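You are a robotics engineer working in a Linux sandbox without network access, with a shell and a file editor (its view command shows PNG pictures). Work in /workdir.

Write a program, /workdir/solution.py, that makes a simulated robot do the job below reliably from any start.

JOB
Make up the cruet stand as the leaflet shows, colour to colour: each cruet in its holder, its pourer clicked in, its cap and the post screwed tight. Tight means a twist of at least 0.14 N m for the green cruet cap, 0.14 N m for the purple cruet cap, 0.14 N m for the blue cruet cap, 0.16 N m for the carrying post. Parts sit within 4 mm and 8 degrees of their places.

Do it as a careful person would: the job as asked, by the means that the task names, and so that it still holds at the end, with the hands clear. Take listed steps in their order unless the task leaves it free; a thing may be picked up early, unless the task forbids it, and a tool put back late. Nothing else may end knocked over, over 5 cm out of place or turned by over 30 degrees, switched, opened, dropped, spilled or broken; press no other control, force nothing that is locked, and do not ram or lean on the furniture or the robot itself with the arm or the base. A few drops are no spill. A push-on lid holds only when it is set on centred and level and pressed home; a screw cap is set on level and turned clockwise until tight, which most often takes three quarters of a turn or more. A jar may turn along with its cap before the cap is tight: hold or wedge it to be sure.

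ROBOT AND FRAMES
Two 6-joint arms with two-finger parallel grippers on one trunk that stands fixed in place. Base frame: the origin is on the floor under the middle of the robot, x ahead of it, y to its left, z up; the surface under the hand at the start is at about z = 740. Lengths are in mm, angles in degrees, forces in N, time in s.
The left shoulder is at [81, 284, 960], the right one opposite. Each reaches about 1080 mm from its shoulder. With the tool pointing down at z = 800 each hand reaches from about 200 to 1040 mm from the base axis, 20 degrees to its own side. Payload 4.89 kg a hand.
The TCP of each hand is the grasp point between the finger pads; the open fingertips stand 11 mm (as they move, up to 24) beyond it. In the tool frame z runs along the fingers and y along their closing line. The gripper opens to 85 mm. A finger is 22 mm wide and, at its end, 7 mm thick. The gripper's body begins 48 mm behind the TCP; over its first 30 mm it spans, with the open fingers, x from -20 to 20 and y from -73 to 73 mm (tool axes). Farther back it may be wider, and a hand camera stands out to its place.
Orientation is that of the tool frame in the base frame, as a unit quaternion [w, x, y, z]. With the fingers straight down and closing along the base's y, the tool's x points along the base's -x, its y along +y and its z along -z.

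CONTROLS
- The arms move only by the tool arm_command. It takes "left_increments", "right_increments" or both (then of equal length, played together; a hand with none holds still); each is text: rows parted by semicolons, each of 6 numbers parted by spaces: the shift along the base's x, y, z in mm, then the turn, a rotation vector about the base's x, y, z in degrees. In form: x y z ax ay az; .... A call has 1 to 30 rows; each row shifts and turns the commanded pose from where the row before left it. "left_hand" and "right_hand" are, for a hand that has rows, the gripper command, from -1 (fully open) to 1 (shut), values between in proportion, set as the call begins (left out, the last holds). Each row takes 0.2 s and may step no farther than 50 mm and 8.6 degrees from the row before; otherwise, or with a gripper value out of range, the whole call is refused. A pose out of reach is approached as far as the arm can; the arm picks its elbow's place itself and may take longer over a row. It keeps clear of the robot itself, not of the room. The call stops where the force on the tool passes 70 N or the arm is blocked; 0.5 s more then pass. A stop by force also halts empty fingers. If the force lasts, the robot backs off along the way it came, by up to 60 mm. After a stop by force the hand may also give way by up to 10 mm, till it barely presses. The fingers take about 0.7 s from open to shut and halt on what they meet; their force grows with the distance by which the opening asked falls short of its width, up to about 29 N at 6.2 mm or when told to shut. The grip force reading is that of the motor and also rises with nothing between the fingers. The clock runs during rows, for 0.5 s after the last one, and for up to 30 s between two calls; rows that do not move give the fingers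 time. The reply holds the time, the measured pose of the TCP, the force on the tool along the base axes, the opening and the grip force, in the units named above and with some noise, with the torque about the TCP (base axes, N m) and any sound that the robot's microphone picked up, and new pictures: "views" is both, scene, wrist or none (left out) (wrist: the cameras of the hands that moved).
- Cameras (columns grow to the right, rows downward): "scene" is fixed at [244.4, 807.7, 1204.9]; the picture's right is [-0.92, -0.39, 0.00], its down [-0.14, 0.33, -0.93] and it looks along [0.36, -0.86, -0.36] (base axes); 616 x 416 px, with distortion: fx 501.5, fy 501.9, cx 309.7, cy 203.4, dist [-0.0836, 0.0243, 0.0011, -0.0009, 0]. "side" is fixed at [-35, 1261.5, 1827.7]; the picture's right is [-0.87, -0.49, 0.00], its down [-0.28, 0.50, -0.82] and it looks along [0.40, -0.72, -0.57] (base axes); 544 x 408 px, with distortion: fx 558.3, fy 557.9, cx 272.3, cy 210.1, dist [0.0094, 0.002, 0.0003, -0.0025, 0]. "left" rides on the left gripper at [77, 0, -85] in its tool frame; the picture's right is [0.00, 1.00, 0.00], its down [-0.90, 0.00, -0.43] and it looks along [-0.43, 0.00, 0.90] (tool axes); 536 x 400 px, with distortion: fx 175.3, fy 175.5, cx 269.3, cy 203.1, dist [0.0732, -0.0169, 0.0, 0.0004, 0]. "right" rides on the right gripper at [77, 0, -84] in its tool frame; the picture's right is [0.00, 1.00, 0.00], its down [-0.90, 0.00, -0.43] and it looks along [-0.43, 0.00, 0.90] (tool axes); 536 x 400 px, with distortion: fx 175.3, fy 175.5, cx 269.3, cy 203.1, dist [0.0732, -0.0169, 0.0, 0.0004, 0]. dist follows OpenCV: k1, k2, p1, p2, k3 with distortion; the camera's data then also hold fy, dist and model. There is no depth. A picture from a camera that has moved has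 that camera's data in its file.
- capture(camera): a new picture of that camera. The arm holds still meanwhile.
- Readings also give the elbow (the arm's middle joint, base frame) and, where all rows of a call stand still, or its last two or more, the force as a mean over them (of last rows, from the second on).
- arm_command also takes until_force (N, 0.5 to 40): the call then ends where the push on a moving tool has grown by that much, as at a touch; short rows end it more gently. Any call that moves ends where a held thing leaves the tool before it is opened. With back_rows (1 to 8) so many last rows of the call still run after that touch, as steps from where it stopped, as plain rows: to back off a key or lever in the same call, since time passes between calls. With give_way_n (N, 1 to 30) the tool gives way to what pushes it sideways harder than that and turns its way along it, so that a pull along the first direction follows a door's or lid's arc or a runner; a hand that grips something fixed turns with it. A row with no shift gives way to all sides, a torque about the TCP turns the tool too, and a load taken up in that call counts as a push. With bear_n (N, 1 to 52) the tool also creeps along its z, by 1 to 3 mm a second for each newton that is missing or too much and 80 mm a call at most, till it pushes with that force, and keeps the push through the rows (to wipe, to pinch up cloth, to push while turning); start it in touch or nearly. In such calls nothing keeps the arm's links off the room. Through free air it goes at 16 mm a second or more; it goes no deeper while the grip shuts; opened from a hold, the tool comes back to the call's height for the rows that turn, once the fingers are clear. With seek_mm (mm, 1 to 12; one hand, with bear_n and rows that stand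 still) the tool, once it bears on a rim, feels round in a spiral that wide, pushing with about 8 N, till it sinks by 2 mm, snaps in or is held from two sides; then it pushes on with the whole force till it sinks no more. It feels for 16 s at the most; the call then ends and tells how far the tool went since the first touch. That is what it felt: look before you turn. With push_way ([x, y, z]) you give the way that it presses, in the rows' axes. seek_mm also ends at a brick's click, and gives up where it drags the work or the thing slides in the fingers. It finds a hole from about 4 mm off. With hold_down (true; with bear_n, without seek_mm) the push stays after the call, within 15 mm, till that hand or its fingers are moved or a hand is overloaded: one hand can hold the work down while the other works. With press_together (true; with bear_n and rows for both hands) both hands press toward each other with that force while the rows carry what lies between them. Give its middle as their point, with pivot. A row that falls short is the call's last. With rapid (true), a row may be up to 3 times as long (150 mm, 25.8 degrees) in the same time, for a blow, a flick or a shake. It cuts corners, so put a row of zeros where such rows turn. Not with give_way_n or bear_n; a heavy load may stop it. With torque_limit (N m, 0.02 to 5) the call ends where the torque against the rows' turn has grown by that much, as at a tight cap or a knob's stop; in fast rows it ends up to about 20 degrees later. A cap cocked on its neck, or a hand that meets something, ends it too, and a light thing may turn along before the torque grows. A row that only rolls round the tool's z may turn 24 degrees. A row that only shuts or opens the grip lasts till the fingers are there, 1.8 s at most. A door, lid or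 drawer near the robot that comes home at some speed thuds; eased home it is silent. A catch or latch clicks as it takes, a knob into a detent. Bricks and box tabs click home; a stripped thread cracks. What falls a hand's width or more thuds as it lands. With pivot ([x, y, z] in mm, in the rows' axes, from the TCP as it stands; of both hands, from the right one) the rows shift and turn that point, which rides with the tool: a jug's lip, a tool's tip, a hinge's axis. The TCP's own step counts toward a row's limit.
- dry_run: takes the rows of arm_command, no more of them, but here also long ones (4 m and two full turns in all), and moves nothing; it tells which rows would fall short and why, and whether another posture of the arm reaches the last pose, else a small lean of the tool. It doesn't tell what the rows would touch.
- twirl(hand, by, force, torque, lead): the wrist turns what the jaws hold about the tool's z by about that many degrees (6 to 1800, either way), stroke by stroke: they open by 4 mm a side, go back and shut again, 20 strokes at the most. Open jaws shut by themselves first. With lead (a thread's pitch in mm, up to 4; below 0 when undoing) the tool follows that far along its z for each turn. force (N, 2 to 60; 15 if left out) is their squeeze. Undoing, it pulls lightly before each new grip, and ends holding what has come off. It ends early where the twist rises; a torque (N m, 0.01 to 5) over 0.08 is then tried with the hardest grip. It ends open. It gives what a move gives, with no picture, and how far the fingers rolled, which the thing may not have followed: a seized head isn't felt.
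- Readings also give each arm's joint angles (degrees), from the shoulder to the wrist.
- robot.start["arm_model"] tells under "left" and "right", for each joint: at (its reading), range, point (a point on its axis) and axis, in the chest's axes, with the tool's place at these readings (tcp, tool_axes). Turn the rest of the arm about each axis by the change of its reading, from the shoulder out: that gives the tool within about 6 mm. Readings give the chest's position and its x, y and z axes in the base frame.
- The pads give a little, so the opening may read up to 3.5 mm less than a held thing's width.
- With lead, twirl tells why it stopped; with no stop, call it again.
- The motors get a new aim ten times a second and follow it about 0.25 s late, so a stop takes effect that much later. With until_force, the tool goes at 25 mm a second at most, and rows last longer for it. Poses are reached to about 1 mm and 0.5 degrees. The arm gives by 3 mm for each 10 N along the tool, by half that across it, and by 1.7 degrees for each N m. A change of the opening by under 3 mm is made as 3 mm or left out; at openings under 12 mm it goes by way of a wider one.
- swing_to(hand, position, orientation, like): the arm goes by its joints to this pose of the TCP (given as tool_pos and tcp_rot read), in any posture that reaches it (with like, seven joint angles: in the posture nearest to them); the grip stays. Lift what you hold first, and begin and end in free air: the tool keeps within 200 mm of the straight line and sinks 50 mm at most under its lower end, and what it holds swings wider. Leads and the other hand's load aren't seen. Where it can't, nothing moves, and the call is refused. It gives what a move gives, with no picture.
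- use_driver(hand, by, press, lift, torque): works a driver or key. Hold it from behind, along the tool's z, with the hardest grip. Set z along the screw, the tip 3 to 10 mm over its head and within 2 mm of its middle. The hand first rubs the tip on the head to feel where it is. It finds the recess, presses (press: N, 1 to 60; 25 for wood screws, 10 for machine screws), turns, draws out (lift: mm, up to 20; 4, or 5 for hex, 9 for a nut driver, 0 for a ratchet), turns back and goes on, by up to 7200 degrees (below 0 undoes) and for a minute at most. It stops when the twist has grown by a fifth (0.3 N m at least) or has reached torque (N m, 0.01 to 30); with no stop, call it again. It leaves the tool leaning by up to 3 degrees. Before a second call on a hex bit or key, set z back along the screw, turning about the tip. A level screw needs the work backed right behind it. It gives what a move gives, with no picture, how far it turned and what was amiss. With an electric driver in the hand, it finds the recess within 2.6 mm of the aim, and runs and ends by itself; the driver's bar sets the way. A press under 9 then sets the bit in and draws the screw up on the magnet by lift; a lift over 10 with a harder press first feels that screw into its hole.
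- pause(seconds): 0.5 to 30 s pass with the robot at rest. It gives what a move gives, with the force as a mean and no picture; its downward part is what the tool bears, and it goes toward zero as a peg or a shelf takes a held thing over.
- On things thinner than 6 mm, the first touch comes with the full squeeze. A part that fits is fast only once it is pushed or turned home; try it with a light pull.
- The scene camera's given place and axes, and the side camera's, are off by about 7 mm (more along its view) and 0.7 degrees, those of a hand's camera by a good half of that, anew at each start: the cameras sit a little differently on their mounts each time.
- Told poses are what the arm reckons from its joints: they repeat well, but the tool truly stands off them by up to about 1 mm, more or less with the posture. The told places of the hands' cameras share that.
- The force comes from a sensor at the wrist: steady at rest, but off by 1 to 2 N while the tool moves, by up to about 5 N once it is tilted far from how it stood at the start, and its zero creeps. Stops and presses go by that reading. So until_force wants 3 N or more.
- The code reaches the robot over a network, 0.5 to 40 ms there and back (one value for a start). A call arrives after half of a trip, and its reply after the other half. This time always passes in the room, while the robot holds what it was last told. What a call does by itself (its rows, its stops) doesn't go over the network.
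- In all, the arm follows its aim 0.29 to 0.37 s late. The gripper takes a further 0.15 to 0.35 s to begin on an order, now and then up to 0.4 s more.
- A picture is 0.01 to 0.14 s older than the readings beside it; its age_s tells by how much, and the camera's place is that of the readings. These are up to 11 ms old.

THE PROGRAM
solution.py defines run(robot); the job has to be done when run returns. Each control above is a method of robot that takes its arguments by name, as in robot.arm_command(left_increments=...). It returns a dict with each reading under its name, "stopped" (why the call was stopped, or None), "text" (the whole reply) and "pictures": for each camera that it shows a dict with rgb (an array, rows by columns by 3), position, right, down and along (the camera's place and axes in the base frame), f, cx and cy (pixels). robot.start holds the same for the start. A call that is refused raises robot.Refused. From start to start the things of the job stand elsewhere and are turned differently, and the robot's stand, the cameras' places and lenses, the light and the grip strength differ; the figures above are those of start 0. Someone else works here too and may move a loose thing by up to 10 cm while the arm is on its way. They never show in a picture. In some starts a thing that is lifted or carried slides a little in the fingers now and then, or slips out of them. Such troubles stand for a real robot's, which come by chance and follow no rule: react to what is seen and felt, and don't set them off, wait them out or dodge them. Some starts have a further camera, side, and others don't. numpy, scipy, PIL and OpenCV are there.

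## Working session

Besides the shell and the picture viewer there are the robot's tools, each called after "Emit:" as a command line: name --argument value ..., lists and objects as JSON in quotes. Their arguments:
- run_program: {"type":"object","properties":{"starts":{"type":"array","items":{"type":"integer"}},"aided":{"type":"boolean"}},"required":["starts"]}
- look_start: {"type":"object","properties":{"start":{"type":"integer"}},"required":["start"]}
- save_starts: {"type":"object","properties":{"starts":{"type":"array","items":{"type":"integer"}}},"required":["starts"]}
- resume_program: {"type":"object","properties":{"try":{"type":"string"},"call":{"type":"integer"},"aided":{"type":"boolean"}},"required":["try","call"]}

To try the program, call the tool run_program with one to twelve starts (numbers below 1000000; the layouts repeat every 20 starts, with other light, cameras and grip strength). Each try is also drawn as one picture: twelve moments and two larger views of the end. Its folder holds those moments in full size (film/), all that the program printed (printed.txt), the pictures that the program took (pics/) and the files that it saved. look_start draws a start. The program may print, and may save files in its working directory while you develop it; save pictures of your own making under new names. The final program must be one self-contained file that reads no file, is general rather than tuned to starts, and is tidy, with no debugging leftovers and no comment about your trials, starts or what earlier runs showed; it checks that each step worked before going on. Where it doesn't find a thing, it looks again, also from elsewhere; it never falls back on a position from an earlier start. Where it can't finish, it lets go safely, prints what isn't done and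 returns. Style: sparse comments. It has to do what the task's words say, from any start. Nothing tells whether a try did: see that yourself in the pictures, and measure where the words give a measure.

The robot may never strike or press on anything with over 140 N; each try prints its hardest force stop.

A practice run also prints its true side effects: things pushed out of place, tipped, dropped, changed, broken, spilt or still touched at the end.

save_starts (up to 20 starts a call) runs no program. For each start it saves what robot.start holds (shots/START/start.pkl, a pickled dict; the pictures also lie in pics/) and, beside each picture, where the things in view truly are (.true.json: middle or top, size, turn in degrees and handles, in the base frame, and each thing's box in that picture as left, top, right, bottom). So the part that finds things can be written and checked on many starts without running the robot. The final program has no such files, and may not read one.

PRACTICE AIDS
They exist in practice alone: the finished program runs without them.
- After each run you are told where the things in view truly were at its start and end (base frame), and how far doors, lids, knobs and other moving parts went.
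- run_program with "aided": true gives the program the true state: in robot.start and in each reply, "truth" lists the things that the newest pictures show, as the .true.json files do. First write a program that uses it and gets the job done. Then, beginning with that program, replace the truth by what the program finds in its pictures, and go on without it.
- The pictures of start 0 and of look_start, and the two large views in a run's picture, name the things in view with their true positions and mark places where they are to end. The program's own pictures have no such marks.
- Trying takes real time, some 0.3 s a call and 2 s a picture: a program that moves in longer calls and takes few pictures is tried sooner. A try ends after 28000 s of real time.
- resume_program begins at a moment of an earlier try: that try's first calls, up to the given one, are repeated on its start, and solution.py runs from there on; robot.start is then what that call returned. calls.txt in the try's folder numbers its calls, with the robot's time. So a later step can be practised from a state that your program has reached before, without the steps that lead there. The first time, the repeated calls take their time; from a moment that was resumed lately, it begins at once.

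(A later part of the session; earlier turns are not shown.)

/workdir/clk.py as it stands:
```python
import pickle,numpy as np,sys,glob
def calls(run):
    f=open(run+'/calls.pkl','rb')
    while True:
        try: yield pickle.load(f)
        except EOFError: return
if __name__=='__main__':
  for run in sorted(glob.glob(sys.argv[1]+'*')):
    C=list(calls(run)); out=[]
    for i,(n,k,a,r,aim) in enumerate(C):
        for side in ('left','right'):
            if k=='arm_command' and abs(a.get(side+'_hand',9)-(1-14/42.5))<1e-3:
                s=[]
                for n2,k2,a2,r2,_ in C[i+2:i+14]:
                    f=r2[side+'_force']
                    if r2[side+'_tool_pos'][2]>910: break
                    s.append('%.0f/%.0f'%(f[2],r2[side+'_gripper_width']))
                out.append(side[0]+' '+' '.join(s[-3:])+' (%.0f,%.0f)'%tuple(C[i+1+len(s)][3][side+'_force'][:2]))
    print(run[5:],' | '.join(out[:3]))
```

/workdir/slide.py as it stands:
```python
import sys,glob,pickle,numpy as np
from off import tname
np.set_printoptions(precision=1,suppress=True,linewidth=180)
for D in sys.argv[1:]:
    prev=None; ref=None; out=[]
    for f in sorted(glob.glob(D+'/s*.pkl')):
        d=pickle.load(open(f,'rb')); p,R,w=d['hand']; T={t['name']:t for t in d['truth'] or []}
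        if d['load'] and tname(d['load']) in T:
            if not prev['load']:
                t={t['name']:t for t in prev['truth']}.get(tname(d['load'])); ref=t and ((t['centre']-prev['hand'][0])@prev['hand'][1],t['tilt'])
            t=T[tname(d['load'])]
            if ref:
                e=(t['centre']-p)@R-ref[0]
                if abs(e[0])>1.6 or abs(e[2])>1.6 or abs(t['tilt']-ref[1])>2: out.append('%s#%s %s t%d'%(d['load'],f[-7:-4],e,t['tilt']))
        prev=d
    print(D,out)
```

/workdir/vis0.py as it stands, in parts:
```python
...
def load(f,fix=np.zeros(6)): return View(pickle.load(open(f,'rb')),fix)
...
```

Emit:
run_program --starts '[123,127,128,130,115,116,117,118,119,121,126,129]' --aided true

```text
start 123: the program ran to its end; ended at 916 s after 413 calls; force stops 0; side effects: none; picture: runs/014_start123/film.png
truly, at the start (base frame, mm): cruet stand middle [602.0, -11.0, 758.0], turned -99.0 degrees; light soy cruet middle [557.0, 188.0, 800.0], turned -87.0 degrees; dark soy cruet middle [553.0, 288.0, 800.0], turned -87.0 degrees; vinegar cruet middle [657.0, 193.0, 800.0], turned -87.0 degrees; green pourer middle [559.0, -188.0, 758.0], turned 87.0 degrees; green cruet cap middle [650.0, -261.0, 764.0], turned 87.0 degrees; purple pourer middle [555.0, -256.0, 758.0], turned 87.0 degrees; purple cruet cap middle [646.0, -329.0, 764.0], turned 87.0 degrees; blue pourer middle [541.0, -349.0, 755.0], turned -30.0 degrees; blue cruet cap middle [654.0, -194.0, 764.0], turned 87.0 degrees; carrying post middle [657.0, 298.0, 839.0], turned 93.0 degrees; orange tray middle [605.0, -259.0, 747.0], turned -93.0 degrees; cream tray middle [605.0, 240.0, 752.0], turned -87.0 degrees
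truly, at the end (base frame, mm): cruet stand middle [602.0, -11.0, 758.0], turned -99.0 degrees; light soy cruet middle [582.0, 43.0, 812.0], turned -72.0 degrees; dark soy cruet middle [566.0, -56.0, 812.0], turned -132.0 degrees; vinegar cruet middle [660.0, -21.0, 812.0], turned -102.0 degrees; green pourer middle [582.0, 43.0, 875.0], turned 94.0 degrees; green cruet cap middle [582.0, 43.0, 874.0], turned 84.0 degrees; purple pourer middle [566.0, -56.0, 875.0], turned 54.0 degrees; purple cruet cap middle [566.0, -56.0, 874.0], turned 83.0 degrees; blue pourer middle [660.0, -21.0, 875.0], turned 93.0 degrees; blue cruet cap middle [660.0, -21.0, 874.0], turned 84.0 degrees; carrying post middle [602.0, -11.0, 851.0], turned 97.0 degrees; orange tray middle [605.0, -259.0, 747.0], turned -93.0 degrees; cream tray middle [605.0, 240.0, 752.0], turned -87.0 degrees
The cruet stand is made up.

start 127: the program ran to its end; ended at 969 s after 429 calls; force stops 0; side effects: none; picture: runs/014_start127/film.png
truly, at the start (base frame, mm): cruet stand middle [599.0, -62.0, 758.0], turned -89.0 degrees; light soy cruet middle [557.0, 143.0, 800.0], turned -89.0 degrees; dark soy cruet middle [556.0, 243.0, 800.0], turned -89.0 degrees; vinegar cruet middle [657.0, 144.0, 800.0], turned -89.0 degrees; green pourer middle [571.0, -233.0, 758.0], turned 85.0 degrees; green cruet cap middle [660.0, -308.0, 764.0], turned 85.0 degrees; purple pourer middle [566.0, -301.0, 758.0], turned 85.0 degrees; purple cruet cap middle [655.0, -376.0, 764.0], turned 85.0 degrees; blue pourer middle [465.0, -434.0, 751.0], turned -23.0 degrees; blue cruet cap middle [666.0, -241.0, 764.0], turned 85.0 degrees; carrying post middle [660.0, 249.0, 839.0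], turned 91.0 degrees; orange tray middle [615.0, -305.0, 747.0], turned -95.0 degrees; cream tray middle [606.0, 193.0, 752.0], turned -89.0 degrees
truly, at the end (base frame, mm): cruet stand middle [599.0, -62.0, 758.0], turned -89.0 degrees; light soy cruet middle [569.0, -12.0, 812.0], turned -62.0 degrees; dark soy cruet middle [571.0, -113.0, 812.0], turned -122.0 degrees; vinegar cruet middle [657.0, -62.0, 812.0], turned -92.0 degrees; green pourer middle [569.0, -12.0, 875.0], turned 114.0 degrees; green cruet cap middle [569.0, -12.0, 874.0], turned 52.0 degrees; purple pourer middle [571.0, -113.0, 875.0], turned 48.0 degrees; purple cruet cap middle [571.0, -113.0, 874.0], turned 83.0 degrees; blue pourer middle [657.0, -62.0, 875.0], turned 63.0 degrees; blue cruet cap middle [657.0, -62.0, 874.0], turned 83.0 degrees; carrying post middle [599.0, -62.0, 851.0], turned 96.0 degrees; orange tray middle [615.0, -305.0, 747.0], turned -95.0 degrees; cream tray middle [606.0, 193.0, 752.0], turned -89.0 degrees
The cruet stand is made up.

start 128: the program ran to its end; ended at 937 s after 433 calls; force stops 0; side effects: none; picture: runs/014_start128/film.png
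truly, at the start (base frame, mm): cruet stand middle [741.0, -61.0, 758.0], turned -102.0 degrees; light soy cruet middle [663.0, 148.0, 800.0], turned -95.0 degrees; dark soy cruet middle [671.0, 248.0, 800.0], turned -95.0 degrees; vinegar cruet middle [763.0, 140.0, 800.0], turned -95.0 degrees; green pourer middle [655.0, -247.0, 758.0], turned 90.0 degrees; green cruet cap middle [750.0, -315.0, 764.0], turned 90.0 degrees; purple pourer middle [655.0, -315.0, 758.0], turned 90.0 degrees; purple cruet cap middle [750.0, -383.0, 764.0], turned 90.0 degrees; blue pourer middle [668.0, -447.0, 751.0], turned -23.0 degrees; blue cruet cap middle [750.0, -247.0, 764.0], turned 90.0 degrees; carrying post middle [776.0, 245.0, 839.0], turned 85.0 degrees; orange tray middle [705.0, -315.0, 747.0], turned -90.0 degrees; cream tray middle [717.0, 194.0, 752.0], turned -95.0 degrees
truly, at the end (base frame, mm): cruet stand middle [742.0, -61.0, 758.0], turned -102.0 degrees; light soy cruet middle [724.0, -6.0, 812.0], turned -74.0 degrees; dark soy cruet middle [703.0, -105.0, 812.0], turned -134.0 degrees; vinegar cruet middle [798.0, -73.0, 812.0], turned -104.0 degrees; green pourer middle [724.0, -6.0, 875.0], turned 88.0 degrees; green cruet cap middle [724.0, -6.0, 874.0], turned 88.0 degrees; purple pourer middle [703.0, -105.0, 875.0], turned 88.0 degrees; purple cruet cap middle [703.0, -105.0, 874.0], turned 88.0 degrees; blue pourer middle [798.0, -73.0, 875.0], turned 65.0 degrees; blue cruet cap middle [798.0, -73.0, 874.0], turned 87.0 degrees; carrying post middle [742.0, -61.0, 851.0], turned 90.0 degrees; orange tray middle [705.0, -315.0, 747.0], turned -90.0 degrees
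the blue cruet is no longer where it was
The cruet stand is made up.

start 130: the program ran to its end; ended at 922 s after 410 calls; force stops 0; side effects: none; picture: runs/014_start130/film.png
truly, at the start (base frame, mm): cruet stand middle [702.0, -57.0, 758.0], turned -98.0 degrees; light soy cruet middle [655.0, 135.0, 800.0], turned -90.0 degrees; dark soy cruet middle [655.0, 235.0, 800.0], turned -90.0 degrees; vinegar cruet middle [755.0, 135.0, 800.0], turned -90.0 degrees; green pourer middle [668.0, -243.0, 758.0], turned 87.0 degrees; green cruet cap middle [759.0, -316.0, 764.0], turned 87.0 degrees; purple pourer middle [664.0, -311.0, 758.0], turned 87.0 degrees; purple cruet cap middle [755.0, -384.0, 764.0], turned 87.0 degrees; blue pourer middle [657.0, -392.0, 755.0], turned -170.0 degrees; blue cruet cap middle [763.0, -249.0, 764.0], turned 87.0 degrees; carrying post middle [760.0, 240.0, 839.0], turned 90.0 degrees; orange tray middle [714.0, -314.0, 747.0], turned -93.0 degrees; cream tray middle [705.0, 185.0, 752.0], turned -90.0 degrees
truly, at the end (base frame, mm): cruet stand middle [702.0, -57.0, 758.0], turned -98.0 degrees; light soy cruet middle [681.0, -4.0, 812.0], turned -71.0 degrees; dark soy cruet middle [666.0, -103.0, 812.0], turned -131.0 degrees; vinegar cruet middle [760.0, -66.0, 812.0], turned -101.0 degrees; green pourer middle [681.0, -4.0, 875.0], turned 105.0 degrees; green cruet cap middle [681.0, -4.0, 874.0], turned 80.0 degrees; purple pourer middle [666.0, -103.0, 875.0], turned 55.0 degrees; purple cruet cap middle [666.0, -103.0, 874.0], turned 76.0 degrees; blue pourer middle [760.0, -66.0, 875.0], turned 78.0 degrees; blue cruet cap middle [760.0, -66.0, 874.0], turned 78.0 degrees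; carrying post middle [702.0, -57.0, 851.0], turned 102.0 degrees; orange tray middle [714.0, -314.0, 747.0], turned -93.0 degrees
The cruet stand is made up.

start 115: the program ran to its end; ended at 1923 s after 1001 calls; force stops 0; side effects: none; picture: runs/014_start115/film.png
truly, at the start (base frame, mm): cruet stand middle [581.0, 2.0, 758.0], turned -90.0 degrees; light soy cruet middle [565.0, 201.0, 800.0], turned -92.0 degrees; dark soy cruet middle [569.0, 301.0, 800.0], turned -92.0 degrees; vinegar cruet middle [665.0, 197.0, 800.0], turned -92.0 degrees; green pourer middle [566.0, -193.0, 758.0], turned 82.0 degrees; green cruet cap middle [651.0, -274.0, 764.0], turned 82.0 degrees; purple pourer middle [556.0, -261.0, 758.0], turned 82.0 degrees; purple cruet cap middle [641.0, -341.0, 764.0], turned 82.0 degrees; blue pourer middle [527.0, -316.0, 755.0], turned 55.0 degrees; blue cruet cap middle [660.0, -206.0, 764.0], turned 82.0 degrees; carrying post middle [674.0, 302.0, 839.0], turned 88.0 degrees; cream tray middle [617.0, 249.0, 752.0], turned -92.0 degrees; orange tray middle [606.0, -268.0, 747.0], turned -98.0 degrees; leaflet middle [845.0, 32.0, 873.0], turned -90.0 degrees
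truly, at the end (base frame, mm): cruet stand middle [581.0, 2.0, 758.0], turned -90.0 degrees; light soy cruet middle [437.0, 68.0, 762.0], turned 3.0 degrees; dark soy cruet middle [552.0, -48.0, 812.0], turned -123.0 degrees; vinegar cruet middle [639.0, 2.0, 812.0], turned -93.0 degrees; green pourer middle [566.0, -193.0, 758.0], turned 82.0 degrees; green cruet cap middle [651.0, -274.0, 764.0], turned 82.0 degrees; purple pourer middle [552.0, -48.0, 875.0], turned 47.0 degrees; purple cruet cap middle [552.0, -48.0, 874.0], turned 49.0 degrees; blue pourer middle [639.0, 2.0, 875.0], turned 99.0 degrees; blue cruet cap middle [639.0, 2.0, 874.0], turned 49.0 degrees; carrying post middle [581.0, 2.0, 851.0], turned 105.0 degrees; orange tray middle [606.0, -268.0, 747.0], turned -98.0 degrees; cream tray middle [615.0, 237.0, 752.0], turned -90.0 degrees
the green cruet left the fingers
the green cruet is nowhere to be seen
the green cruet is nowhere to be seen
the green cruet is nowhere to be seen
the green cruet is nowhere to be seen
the green cruet is nowhere to be seen
the green cruet is nowhere to be seen
the green cruet is nowhere to be seen
the green cruet is nowhere to be seen
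the green cruet is nowhere to be seen
the green cruet is nowhere to be seen
the green cruet is nowhere to be seen
Not done: green cruet, green cap, green pourer

start 116: the program ran to its end; ended at 973 s after 428 calls; force stops 0; side effects: none; picture: runs/014_start116/film.png
truly, at the start (base frame, mm): cruet stand middle [689.0, -13.0, 758.0], turned 77.0 degrees; light soy cruet middle [705.0, 185.0, 800.0], turned -90.0 degrees; dark soy cruet middle [705.0, 285.0, 800.0], turned -90.0 degrees; vinegar cruet middle [805.0, 185.0, 800.0], turned -90.0 degrees; green pourer middle [724.0, -214.0, 758.0], turned 95.0 degrees; green cruet cap middle [825.0, -273.0, 764.0], turned 95.0 degrees; purple pourer middle [730.0, -282.0, 758.0], turned 95.0 degrees; purple cruet cap middle [831.0, -341.0, 764.0], turned 95.0 degrees; blue pourer middle [564.0, -313.0, 751.0], turned -92.0 degrees; blue cruet cap middle [818.0, -205.0, 764.0], turned 95.0 degrees; carrying post middle [810.0, 290.0, 839.0], turned 90.0 degrees; orange tray middle [780.0, -277.0, 747.0], turned -85.0 degrees
truly, at the end (base frame, mm): cruet stand middle [689.0, -13.0, 758.0], turned 76.0 degrees; light soy cruet middle [706.0, -68.0, 812.0], turned -76.0 degrees; dark soy cruet middle [729.0, 29.0, 812.0], turned -136.0 degrees; vinegar cruet middle [633.0, 1.0, 812.0], turned -106.0 degrees; green pourer middle [706.0, -68.0, 875.0], turned 92.0 degrees; green cruet cap middle [706.0, -68.0, 874.0], turned 123.0 degrees; purple pourer middle [729.0, 29.0, 875.0], turned 94.0 degrees; purple cruet cap middle [729.0, 29.0, 874.0], turned 92.0 degrees; blue pourer middle [633.0, 1.0, 875.0], turned 66.0 degrees; blue cruet cap middle [633.0, 1.0, 874.0],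 turned 94.0 degrees; carrying post middle [689.0, -13.0, 851.0], turned 96.0 degrees
The cruet stand is made up.

start 117: the program ran to its end; ended at 926 s after 432 calls; force stops 0; side effects: none; picture: runs/014_start117/film.png
truly, at the start (base frame, mm): cruet stand middle [676.0, 26.0, 758.0], turned -88.0 degrees; light soy cruet middle [607.0, 241.0, 800.0], turned -86.0 degrees; dark soy cruet middle [601.0, 341.0, 800.0], turned -86.0 degrees; vinegar cruet middle [707.0, 248.0, 800.0], turned -86.0 degrees; green pourer middle [602.0, -144.0, 758.0], turned 90.0 degrees; green cruet cap middle [697.0, -212.0, 764.0], turned 90.0 degrees; purple pourer middle [602.0, -212.0, 758.0], turned 90.0 degrees; purple cruet cap middle [697.0, -280.0, 764.0], turned 90.0 degrees; blue pourer middle [619.0, -358.0, 751.0], turned -91.0 degrees; blue cruet cap middle [697.0, -144.0, 764.0], turned 90.0 degrees; carrying post middle [705.0, 353.0, 839.0], turned 94.0 degrees; cream tray middle [654.0, 295.0, 752.0], turned -86.0 degrees; orange tray middle [652.0, -212.0, 747.0], turned -90.0 degrees; leaflet middle [917.0, 38.0, 873.0], turned -90.0 degrees
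truly, at the end (base frame, mm): cruet stand middle [677.0, 26.0, 758.0], turned -88.0 degrees; light soy cruet middle [646.0, 75.0, 812.0], turned -61.0 degrees; dark soy cruet middle [649.0, -25.0, 812.0], turned -121.0 degrees; vinegar cruet middle [735.0, 28.0, 812.0], turned -91.0 degrees; green pourer middle [646.0, 75.0, 875.0], turned 117.0 degrees; green cruet cap middle [646.0, 75.0, 874.0], turned 88.0 degrees; purple pourer middle [649.0, -25.0, 875.0], turned 49.0 degrees; purple cruet cap middle [649.0, -25.0, 874.0], turned 86.0 degrees; blue pourer middle [735.0, 28.0, 875.0], turned 110.0 degrees; blue cruet cap middle [735.0, 28.0, 874.0], turned 88.0 degrees; carrying post middle [677.0, 26.0, 851.0], turned 104.0 degrees; cream tray middle [654.0, 295.0, 752.0], turned -86.0 degrees; orange tray middle [652.0, -212.0, 747.0], turned -90.0 degrees
The cruet stand is made up.

start 118: the program ran to its end; ended at 997 s after 434 calls; force stops 0; side effects: none; picture: runs/014_start118/film.png
truly, at the start (base frame, mm): cruet stand middle [638.0, 48.0, 758.0], turned -85.0 degrees; light soy cruet middle [557.0, 260.0, 800.0], turned -95.0 degrees; dark soy cruet middle [565.0, 360.0, 800.0], turned -95.0 degrees; vinegar cruet middle [657.0, 252.0, 800.0], turned -95.0 degrees; green pourer middle [554.0, -147.0, 758.0], turned 91.0 degrees; green cruet cap middle [651.0, -213.0, 764.0], turned 91.0 degrees; purple pourer middle [556.0, -215.0, 758.0], turned 91.0 degrees; purple cruet cap middle [652.0, -281.0, 764.0], turned 91.0 degrees; blue pourer middle [456.0, -276.0, 751.0], turned 169.0 degrees; blue cruet cap middle [649.0, -145.0, 764.0], turned 91.0 degrees; carrying post middle [670.0, 356.0, 839.0], turned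 85.0 degrees; orange tray middle [606.0, -214.0, 747.0], turned -89.0 degrees; cream tray middle [611.0, 306.0, 752.0], turned -95.0 degrees; leaflet middle [875.0, 72.0, 873.0], turned -92.0 degrees
truly, at the end (base frame, mm): cruet stand middle [638.0, 48.0, 758.0], turned -85.0 degrees; light soy cruet middle [605.0, 96.0, 812.0], turned -58.0 degrees; dark soy cruet middle [613.0, -4.0, 812.0], turned -118.0 degrees; vinegar cruet middle [696.0, 53.0, 812.0], turned -88.0 degrees; green pourer middle [605.0, 96.0, 875.0], turned 119.0 degrees; green cruet cap middle [605.0, 96.0, 874.0], turned 89.0 degrees; purple pourer middle [613.0, -4.0, 875.0], turned 57.0 degrees; purple cruet cap middle [613.0, -4.0, 874.0], turned 88.0 degrees; blue pourer middle [696.0, 53.0, 875.0], turned 62.0 degrees; blue cruet cap middle [696.0, 53.0, 874.0], turned 88.0 degrees; carrying post middle [638.0, 48.0, 851.0], turned 90.0 degrees; cream tray middle [611.0, 306.0, 752.0], turned -95.0 degrees; orange tray middle [606.0, -214.0, 747.0], turned -89.0 degrees
the blue pourer is no longer where it was
The cruet stand is made up.

start 119: the program ran to its end; ended at 922 s after 423 calls; force stops 0; side effects: none; picture: runs/014_start119/film.png
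truly, at the start (base frame, mm): cruet stand middle [632.0, -66.0, 758.0], turned 16.0 degrees; light soy cruet middle [606.0, 164.0, 800.0], turned -100.0 degrees; dark soy cruet middle [623.0, 263.0, 800.0], turned -100.0 degrees; vinegar cruet middle [704.0, 147.0, 800.0], turned -100.0 degrees; green pourer middle [605.0, -247.0, 758.0], turned 90.0 degrees; green cruet cap middle [700.0, -315.0, 764.0], turned 90.0 degrees; purple pourer middle [605.0, -315.0, 758.0], turned 90.0 degrees; purple cruet cap middle [700.0, -383.0, 764.0], turned 90.0 degrees; blue pourer middle [476.0, -363.0, 751.0], turned 95.0 degrees; blue cruet cap middle [700.0, -247.0, 764.0], turned 90.0 degrees; carrying post middle [727.0, 249.0, 839.0], turned 80.0 degrees; cream tray middle [664.0, 205.0, 752.0], turned -100.0 degrees; orange tray middle [655.0, -315.0, 747.0], turned -90.0 degrees
truly, at the end (base frame, mm): cruet stand middle [632.0, -66.0, 758.0], turned 16.0 degrees; light soy cruet middle [592.0, -107.0, 812.0], turned -137.0 degrees; dark soy cruet middle [688.0, -80.0, 812.0], turned -107.0 degrees; vinegar cruet middle [617.0, -10.0, 812.0], turned -77.0 degrees; green pourer middle [592.0, -107.0, 875.0], turned 97.0 degrees; green cruet cap middle [592.0, -107.0, 874.0], turned 88.0 degrees; purple pourer middle [688.0, -80.0, 875.0], turned 76.0 degrees; purple cruet cap middle [688.0, -80.0, 874.0], turned 88.0 degrees; blue pourer middle [617.0, -10.0, 875.0], turned 65.0 degrees; blue cruet cap middle [617.0, -10.0, 874.0], turned 86.0 degrees; carrying post middle [632.0, -66.0, 851.0], turned 83.0 degrees; orange tray middle [655.0, -315.0, 747.0], turned -90.0 degrees; cream tray middle [664.0, 205.0, 752.0], turned -100.0 degrees
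The cruet stand is made up.

start 121: the program ran to its end; ended at 909 s after 418 calls; force stops 0; side effects: none; picture: runs/014_start121/film.png
truly, at the start (base frame, mm): cruet stand middle [619.0, -10.0, 758.0], turned -90.0 degrees; light soy cruet middle [606.0, 230.0, 800.0], turned -108.0 degrees; dark soy cruet middle [636.0, 326.0, 800.0], turned -108.0 degrees; vinegar cruet middle [701.0, 200.0, 800.0], turned -108.0 degrees; green pourer middle [605.0, -197.0, 758.0], turned 90.0 degrees; green cruet cap middle [700.0, -265.0, 764.0], turned 90.0 degrees; purple pourer middle [605.0, -265.0, 758.0], turned 90.0 degrees; purple cruet cap middle [700.0, -333.0, 764.0], turned 90.0 degrees; blue pourer middle [563.0, -286.0, 755.0], turned -70.0 degrees; blue cruet cap middle [700.0, -197.0, 764.0], turned 90.0 degrees; carrying post middle [738.0, 299.0, 839.0], turned 72.0 degrees; cream tray middle [669.0, 263.0, 752.0], turned -108.0 degrees; orange tray middle [655.0, -265.0, 747.0], turned -90.0 degrees
truly, at the end (base frame, mm): cruet stand middle [619.0, -10.0, 758.0], turned -90.0 degrees; light soy cruet middle [590.0, 40.0, 812.0], turned -62.0 degrees; dark soy cruet middle [590.0, -60.0, 812.0], turned -122.0 degrees; vinegar cruet middle [677.0, -10.0, 812.0], turned -92.0 degrees; green pourer middle [590.0, 40.0, 875.0], turned 135.0 degrees; green cruet cap middle [590.0, 40.0, 874.0], turned 117.0 degrees; purple pourer middle [590.0, -60.0, 875.0], turned 57.0 degrees; purple cruet cap middle [590.0, -60.0, 874.0], turned 89.0 degrees; blue pourer middle [677.0, -10.0, 875.0], turned 76.0 degrees; blue cruet cap middle [677.0, -10.0, 874.0], turned 87.0 degrees; carrying post middle [619.0, -10.0, 851.0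], turned 78.0 degrees; orange tray middle [655.0, -265.0, 747.0], turned -90.0 degrees; cream tray middle [669.0, 263.0, 752.0], turned -108.0 degrees
The cruet stand is made up.

start 126: the program ran to its end; ended at 970 s after 422 calls; force stops 0; side effects: none; picture: runs/014_start126/film.png
truly, at the start (base frame, mm): cruet stand middle [651.0, 19.0, 758.0], turned -91.0 degrees; light soy cruet middle [551.0, 254.0, 800.0], turned -94.0 degrees; dark soy cruet middle [559.0, 354.0, 800.0], turned -94.0 degrees; vinegar cruet middle [651.0, 246.0, 800.0], turned -94.0 degrees; green pourer middle [574.0, -153.0, 758.0], turned 93.0 degrees; green cruet cap middle [672.0, -217.0, 764.0], turned 93.0 degrees; purple pourer middle [577.0, -221.0, 758.0], turned 93.0 degrees; purple cruet cap middle [676.0, -285.0, 764.0], turned 93.0 degrees; blue pourer middle [548.0, -304.0, 755.0], turned 52.0 degrees; blue cruet cap middle [669.0, -149.0, 764.0], turned 93.0 degrees; carrying post middle [664.0, 350.0, 839.0], turned 86.0 degrees; orange tray middle [627.0, -219.0, 747.0], turned -87.0 degrees; cream tray middle [605.0, 300.0, 752.0], turned -94.0 degrees; leaflet middle [872.0, 75.0, 873.0], turned -90.0 degrees
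truly, at the end (base frame, mm): cruet stand middle [651.0, 19.0, 758.0], turned -91.0 degrees; light soy cruet middle [623.0, 70.0, 812.0], turned -64.0 degrees; dark soy cruet middle [620.0, -31.0, 812.0], turned -124.0 degrees; vinegar cruet middle [709.0, 17.0, 812.0], turned -94.0 degrees; green pourer middle [623.0, 70.0, 875.0], turned 121.0 degrees; green cruet cap middle [623.0, 70.0, 874.0], turned 120.0 degrees; purple pourer middle [620.0, -31.0, 875.0], turned 60.0 degrees; purple cruet cap middle [620.0, -31.0, 874.0], turned 90.0 degrees; blue pourer middle [709.0, 17.0, 875.0], turned 100.0 degrees; blue cruet cap middle [709.0, 17.0, 874.0], turned 121.0 degrees; carrying post middle [651.0, 19.0, 851.0], turned 89.0 degrees; cream tray middle [605.0, 300.0, 752.0], turned -94.0 degrees; orange tray middle [627.0, -219.0, 747.0], turned -87.0 degrees
The cruet stand is made up.

start 129: the program ran to its end; ended at 967 s after 426 calls; force stops 0; side effects: none; picture: runs/014_start129/film.png
truly, at the start (base frame, mm): cruet stand middle [642.0, -115.0, 758.0], turned -4.0 degrees; light soy cruet middle [672.0, 77.0, 800.0], turned -90.0 degrees; dark soy cruet middle [672.0, 177.0, 800.0], turned -90.0 degrees; vinegar cruet middle [772.0, 77.0, 800.0], turned -90.0 degrees; green pourer middle [655.0, -297.0, 758.0], turned 90.0 degrees; green cruet cap middle [750.0, -365.0, 764.0], turned 90.0 degrees; purple pourer middle [655.0, -365.0, 758.0], turned 90.0 degrees; purple cruet cap middle [750.0, -433.0, 764.0], turned 90.0 degrees; blue pourer middle [619.0, -447.0, 755.0], turned 126.0 degrees; blue cruet cap middle [750.0, -297.0, 764.0], turned 90.0 degrees; carrying post middle [777.0, 182.0, 839.0], turned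 90.0 degrees; orange tray middle [705.0, -365.0, 747.0], turned -90.0 degrees; cream tray middle [722.0, 127.0, 752.0], turned -90.0 degrees
truly, at the end (base frame, mm): cruet stand middle [643.0, -115.0, 758.0], turned -4.0 degrees; light soy cruet middle [591.0, -140.0, 812.0], turned -67.0 degrees; dark soy cruet middle [691.0, -147.0, 812.0], turned -127.0 degrees; vinegar cruet middle [647.0, -57.0, 812.0], turned -97.0 degrees; green pourer middle [591.0, -140.0, 875.0], turned 117.0 degrees; green cruet cap middle [591.0, -140.0, 874.0], turned 118.0 degrees; purple pourer middle [691.0, -147.0, 875.0], turned 58.0 degrees; purple cruet cap middle [691.0, -147.0, 874.0], turned 88.0 degrees; blue pourer middle [647.0, -57.0, 875.0], turned 174.0 degrees; blue cruet cap middle [647.0, -57.0, 874.0], turned 87.0 degrees; carrying post middle [643.0, -115.0, 851.0], turned 95.0 degrees; orange tray middle [705.0, -365.0, 747.0], turned -90.0 degrees
The cruet stand is made up.
```

```bash
cd /workdir; n=$(grep -n TROUBLE runs/014_start115/log.txt | head -1 | cut -d: -f1); sed -n "$((n-5)),$((n+22))p" runs/014_start115/log.txt | cut -c1-200; cat sv.py; cat off2.py
```

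```text
 165.7       fit-held green cruet [33] q 0.73 moved [ 0.7  0.5 -1.5] rot [0. 0. 0.] err [-0.7  1.   2. ] tilt 0/0
 165.7   took green cruet left yaw -3 tilt 0 w 44.9 load [ 0.4 -0.  77.2] call 100
 171.3    TRUTH carrying post [674.0, 302.0, 839.0] -> [670.0, 292.0, 839.0] 0
 171.3    TRUTH cream tray [617.0, 249.0, 752.0] -> [615.0, 236.0, 752.0] 0
 173.7     stopped: stopped in row 2 (left hand): the held thing left the tool; the commanded pose is now the measured one
 175.0 TROUBLE the green cruet left the fingers call 105
 183.1     search green cruet [34, 35] q 0.17 alt 0.15 err [ -2.8 -10.6   7. ] tilt 0/69 cpu 0.3
 189.3     search green cruet [36, 37] q 0.18 alt 0.17 err [ -0.5 -37.7  -1.7] tilt 0/69 cpu 0.3
 208.9     search green cruet [38, 39, 40, 41] q 0.17 alt 0.13 err [  8.5 -27.6   3.3] tilt 0/69 cpu 0.7
 232.8     search green cruet [42, 43, 44, 45] q 0.28 alt 0.13 err [ 13.  -36.   -2.6] tilt 0/69 cpu 0.7
 258.1     search green cruet [46, 47, 48, 49] q 0.15 alt 0.12 err [ 142.7 -364.3  -31.7] tilt 89/69 cpu 0.8
 288.2     search green cruet [50, 51, 52, 53] q 0.21 alt 0.20 err [29.7 -0.9  4.9] tilt 0/69 cpu 0.6
 288.2 TROUBLE the green cruet is nowhere to be seen call 174
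 311.6     search green cruet [54, 55, 56, 57] q 0.11 alt 0.11 err [  1.1 -86.1   1.9] tilt 0/69 cpu 0.8
 335.4     search green cruet [58, 59, 60, 61] q 0.29 alt 0.13 err [ 12.6 -35.9  -2.4] tilt 0/69 cpu 0.7
 340.8     off [-1.5 -2.1 -1.1] at [ 428.5 -382.1 1048.9]
 352.6     off [-0.5  2.9 -0.5] at [ 419.5  102.9 1049.5]
 365.6     search green cruet [62, 63, 64, 65] q 0.14 alt 0.14 err [ 144.  -364.1  -32. ] tilt 89/69 cpu 0.7
 395.6     search green cruet [66, 67, 68, 69] q 0.18 alt 0.18 err [27.4  0.6  6.7] tilt 0/69 cpu 0.7
 395.6 TROUBLE the green cruet is nowhere to be seen call 236
 419.0     search green cruet [70, 71, 72, 73] q 0.17 alt 0.14 err [  6.3 -24.6   7.2] tilt 0/69 cpu 0.8
 442.9     search green cruet [74, 75, 76, 77] q 0.30 alt 0.12 err [ 12.9 -36.1  -2.7] tilt 0/69 cpu 0.7
 468.2     search green cruet [78, 79, 80, 81] q 0.17 alt 0.16 err [ 141.4 -366.1  -30.9] tilt 89/69 cpu 0.8
 484.7     off [-1.9  1.7 -0.6] at [ 698.1  101.7 1049.4]
 503.1     search green cruet [82, 83, 84, 85] q 0.21 alt 0.20 err [27.9  0.5  6.3] tilt 0/69 cpu 0.6
 503.1 TROUBLE the green cruet is nowhere to be seen call 298
 526.5     search green cruet [86, 87, 88, 89] q 0.16 alt 0.14 err [  9.1 -28.    3.4] tilt 0/69 cpu 0.8
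 550.5     search green cruet [90, 91, 92, 93] q 0.30 alt 0.12 err [ 13.  -35.7  -2.4] tilt 0/69 cpu 0.7
# sv.py out scale cols run n1 n2 ... : montage of saved shots (rotated so that ahead is up)
import sys,pickle,cv2,numpy as np
out,sc,cols,run=sys.argv[1],float(sys.argv[2]),int(sys.argv[3]),sys.argv[4]
crop=None; ims=[]
for a in sys.argv[5:]:
    if a.startswith('crop='): crop=[int(x) for x in a[5:].split(',')]; continue
    if a.startswith('run='): run=a[4:]; continue
    d=pickle.load(open(f'runs/{run}/s{int(a):03d}.pkl','rb')); im=cv2.imdecode(d['rgb'],1)[...,::-1]
    if crop: im=im[crop[1]:crop[3],crop[0]:crop[2]]
    im=np.ascontiguousarray(cv2.resize(im,None,fx=sc,fy=sc,interpolation=cv2.INTER_CUBIC)); cv2.putText(im,a,(4,16),0,.55,(0,255,255),1); ims.append(im)
while len(ims)%cols: ims.append(ims[0]*0)
cv2.imwrite(out,np.vstack([np.hstack(ims[i:i+cols]) for i in range(0,len(ims),cols)]))
from off import *
from copy import copy
def sshot(run,n):
    d=pickle.load(open(f'runs/{run}/s{n:03d}.pkl','rb')); d['rgb']=cv2.imdecode(d['rgb'],1)
    cam=Camera.__new__(Camera); cam.white,cam.error=d['cam']
    p,R,w=d['hand']; W=world(d)
    s=Shot(d,cam,[b@np.array(R).T+p for b in hand_boxes(w)[:-1]],W[d['load']] if d['load'] else None); s.d=d; s.n=n; s.T={t['name']:t for t in d.get('truth') or []}; return s
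_TH=things()
def world(d):
    W={k:copy(v) for k,v in _TH.items()}
    for k,(p,r) in d['world'].items(): W[k].pos,W[k].rot=p,r
    return W
```

```bash
cd /workdir && python sv.py v/a.png 1 3 014_start115 33 34 35 36 42 38; python - <<'E'
from clk import calls
for n,k,a,r,aim in calls('runs/014_start115'):
    if 99<=n<=108: print(n,k,[[round(float(v),1) for v in row.split()] [:3] for row in a['left_increments'].split(';')][:8],r['left_tool_pos'],r['left_gripper_width'],r['left_force'],r['stopped'] and r['stopped'][:50])
E
```

```text
99 arm_command [[0.0, 0.0, 0.0]] [565.1, 202.4, 821.3] 44.9 [-0.2, -0.2, -0.1] None
101 arm_command [[0.0, 0.0, 13.7], [0.0, 0.0, 13.7], [0.0, 0.0, 0.0]] [565.3, 202.9, 848.3] 44.9 [-0.3, -0.4, -3.2] None
102 arm_command [[-1.2, -14.9, 0.0], [-1.2, -14.9, 0.0], [-1.2, -14.9, 0.0], [-1.2, -14.9, 15.5], [-1.2, -14.9, 0.0], [-1.2, -14.9, 0.0], [-1.2, -14.9, 0.0], [-1.2, -14.9, 0.0]] [554.0, 55.9, 867.8] 45.2 [-1.3, 9.2, 6.7] None
103 arm_command [[0.0, 0.0, 0.0], [0.0, 0.0, 0.0], [0.0, 0.0, 0.0]] [554.0, 55.9, 867.8] 45.2 [-1.3, 9.1, 6.5] None
104 arm_command [[-0.7, -2.4, -3.1], [0.0, 0.0, 0.0]] [552.3, 50.8, 861.3] 34.7 [-0.2, 0.1, 0.0] stopped in row 2 (left hand): the held thing left 
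105 arm_command [[0.0, 0.0, 0.0], [0.0, 0.0, 0.0], [0.0, 0.0, 0.0]] [552.3, 50.9, 861.4] 0.0 [-0.3, 0.1, 0.1] None
106 arm_command [[-0.0, 0.2, 7.5], [-0.0, 0.2, 7.5], [-0.0, 0.2, 7.5], [-0.0, 0.2, 7.5], [0.0, 0.0, 0.0]] [552.2, 51.4, 891.6] 0.0 [-0.2, 0.1, -0.8] None
107 arm_command [[0.0, 0.0, 16.3], [0.0, 0.0, 16.3], [0.0, 0.0, 0.0]] [552.2, 51.4, 923.7] 0.0 [0.3, -0.6, -0.6] None
108 arm_command [[-2.4, -7.8, 0.0], [-2.4, -7.8, 0.0], [-2.4, -7.8, 0.0], [-2.4, -7.8, 0.0], [-2.4, -7.8, 0.0], [-2.4, -7.8, 0.0], [0.0, 0.0, 0.0]] [537.5, 5.1, 924.2] 69.4 [-1.6, -0.6, -0.9] None
```

View /workdir/v/a.png

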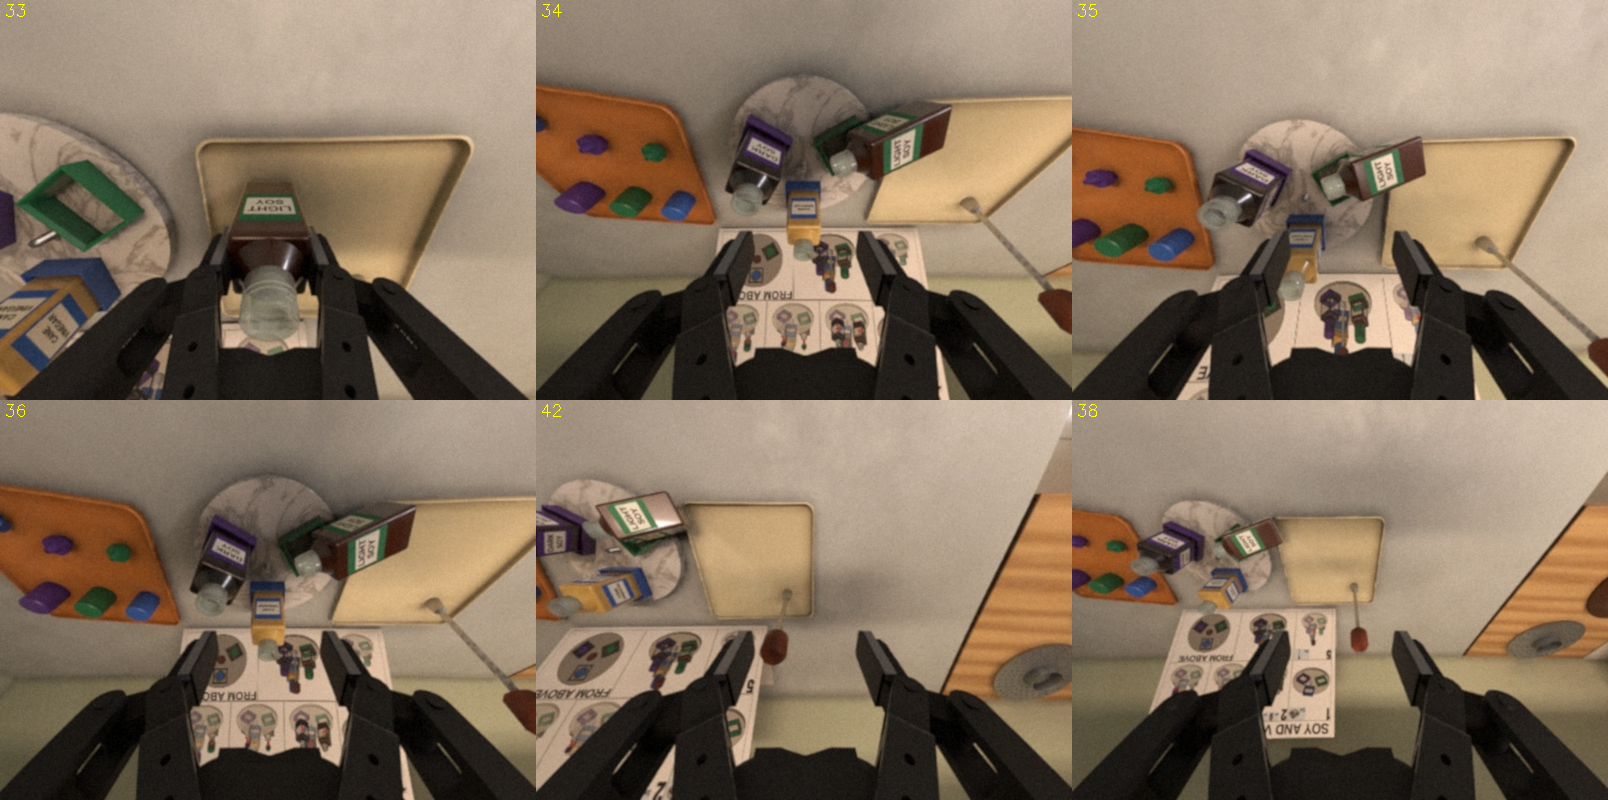

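```bash
cd /workdir && python - <<'E'
import pickle,glob,numpy as np
for run,n in (('014_start115',30),('014_start115',36),('014_start121',5),('012_start84',30)):
    d=pickle.load(open(f'runs/{run}/s{n:03d}.pkl','rb'))
    for t in d['truth']:
        if 'tray' in t['name'] or 'light' in t['name']: print(run,n,{k:v for k,v in t.items() if k not in('box','handles')})
E
cat off.py; python slide.py runs/014_start* | cut -c1-400
```

```text
014_start115 30 {'name': 'light soy cruet', 'centre': [565.0, 201.0, 800.0], 'size': [45.0, 45.0, 113.0], 'yaw': -92.0, 'tilt': 0, 'foot_top_z': [744.0, 857.0]}
014_start115 30 {'name': 'cream tray', 'centre': [617.0, 249.0, 752.0], 'size': [220.0, 220.0, 24.0], 'yaw': -92.0, 'tilt': 0, 'foot_top_z': [740.0, 764.0]}
014_start115 30 {'name': 'orange tray', 'centre': [606.0, -268.0, 747.0], 'size': [220.0, 220.0, 14.0], 'yaw': -98.0, 'tilt': 0, 'foot_top_z': [740.0, 754.0]}
014_start115 36 {'name': 'light soy cruet', 'centre': [534.0, 88.0, 795.0], 'size': [45.0, 45.0, 113.0], 'yaw': -60.0, 'tilt': 69, 'foot_top_z': [752.0, 838.0]}
014_start115 36 {'name': 'cream tray', 'centre': [615.0, 236.0, 752.0], 'size': [220.0, 220.0, 24.0], 'yaw': -90.0, 'tilt': 0, 'foot_top_z': [740.0, 764.0]}
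014_start115 36 {'name': 'orange tray', 'centre': [606.0, -268.0, 747.0], 'size': [220.0, 220.0, 14.0], 'yaw': -98.0, 'tilt': 0, 'foot_top_z': [740.0, 754.0]}
014_start121 5 {'name': 'light soy cruet', 'centre': [606.0, 230.0, 800.0], 'size': [45.0, 45.0, 113.0], 'yaw': -108.0, 'tilt': 0, 'foot_top_z': [744.0, 857.0]}
014_start121 5 {'name': 'orange tray', 'centre': [655.0, -265.0, 747.0], 'size': [220.0, 220.0, 14.0], 'yaw': -90.0, 'tilt': 0, 'foot_top_z': [740.0, 754.0]}
014_start121 5 {'name': 'cream tray', 'centre': [669.0, 263.0, 752.0], 'size': [220.0, 220.0, 24.0], 'yaw': -108.0, 'tilt': 0, 'foot_top_z': [740.0, 764.0]}
012_start84 30 {'name': 'light soy cruet', 'centre': [720.0, 186.0, 800.0], 'size': [45.0, 45.0, 113.0], 'yaw': -91.0, 'tilt': 0, 'foot_top_z': [744.0, 857.0]}
012_start84 30 {'name': 'cream tray', 'centre': [771.0, 235.0, 752.0], 'size': [220.0, 220.0, 24.0], 'yaw': -91.0, 'tilt': 0, 'foot_top_z': [740.0, 764.0]}
import pickle,glob,time,importlib,sys,numpy as np,cv2
from p1 import *
np.set_printoptions(precision=2,suppress=True,linewidth=190)
NAMES={'blue cruet':'vinegar cruet','green cruet':'light soy cruet','purple cruet':'dark soy cruet','stand':'cruet stand','post':'carrying post'}
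def tname(n): return NAMES.get(n,n.replace(' cap',' cruet cap'))
def shot(f,cam):
    d=pickle.load(open(f,'rb')); p,R,w=d['hand']; s=Shot(d,cam,[b@np.array(R).T+p for b in hand_boxes(w)[:-1]]); s.d=d; s.name=f.split('/')[-1][:-4]; s.T={t['name']:t for t in d.get('truth') or []}; return s
def loadrun(D):
    cams={h:Camera(pickle.load(open(D+h+'_over.pkl','rb'))['rgb']) for h in 'lr'}
    S={}
    for f in sorted(glob.glob(D+'[lr]_*.pkl')): s=shot(f,cams[f.split('/')[-1][0]]); S[s.name]=s
    T={}
    for s in S.values(): T.update(s.T)
    return cams,S,T
def things():
    o=[Thing('stand',stand_shape())]
    o+=[Thing(c+' cruet',cruet_shape(c)) for c in CONTENTS]+[Thing('post',post_shape())]+[Thing(c+' cap',cap_shape(c)) for c in CONTENTS]+[Thing(c+' pourer',pourer_shape(c)) for c in CONTENTS]+[Thing('orange tray',tray_shape('orange')),Thing('cream tray',tray_shape('cream'))]
    return {t.name:t for t in o}
def err(t,T):
    r=T.get(tname(t.name))
    if r is None or t.pos is None: return np.full(4,np.nan)
    if t.lean>45: a=wrap(bearing(-t.rot[:,2])-r['yaw'])
    else: a=wrap(bearing(t.rot[:,0])-r['yaw']-90,t.shape.period) if t.shape.period else 0
    if abs(t.lean-r['tilt'])>30: a=999
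    return np.r_[t.middle-r['centre'],a]
def draw(shot,ts,others=(),sc=4,pad=15,crop=True):
    M,n=match(ts,[shot],others,2); pts=np.vstack([shot.project(t.world(np.vstack([p for _,ps,_ in t.shape.skins for p in ps]))) for t in ts])
    x0,y0=np.clip(pts.min(0).astype(int)-pad,0,380); x1,y1=np.maximum(pts.max(0).astype(int)+pad,[x0+10,y0+10])
    if not crop: x0=y0=0;x1=y1=999
    im=cv2.resize(np.clip(shot.image[y0:y1,x0:x1,::-1]*170,0,255).astype(np.uint8),None,fx=sc,fy=sc,interpolation=cv2.INTER_CUBIC)
    P=lambda p:tuple(np.round((p-[x0,y0]+.5)*sc-.5).astype(int))
    for t in ts:
        for _,ps,way in t.shape.skins:
            ps=[t.world(p) for p in ps]; s=shot.pose()[0]-ps[0].mean(0)
            if way is not None and s@t.rot@way<.3*length(s): continue
            for p in shot.project(shot.outline(ps)[0]): cv2.circle(im,P(p),0,(0,0,255),-1)
    for _,p,nn,tg in M:
        px=shot.project(p)
        for a,b,c in zip(px,nn,tg): cv2.circle(im,P(a),0,(0,255,255),-1); cv2.circle(im,P(a+b*(c-a@b)),0,(255,255,255),-1)
    return np.ascontiguousarray(im[::-1,::-1])
def tile(ims,cols,out):
    H=max(i.shape[0] for i in ims); W=max(i.shape[1] for i in ims)
    ims=[cv2.copyMakeBorder(i,0,H-i.shape[0],0,W-i.shape[1],0) for i in ims]
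    while len(ims)%cols: ims.append(ims[0]*0)
    cv2.imwrite(out,np.vstack([np.hstack(ims[i:i+cols]) for i in range(0,len(ims),cols)]))
runs/014_start115 []
runs/014_start116 []
runs/014_start117 []
runs/014_start118 []
runs/014_start119 []
runs/014_start121 []
runs/014_start123 []
runs/014_start126 ['blue cruet#018 [0.2 0.2 3.8] t1']
runs/014_start127 []
runs/014_start128 []
runs/014_start129 []
runs/014_start130 ['blue cruet#018 [-0.3  1.1  2.6] t1']
```

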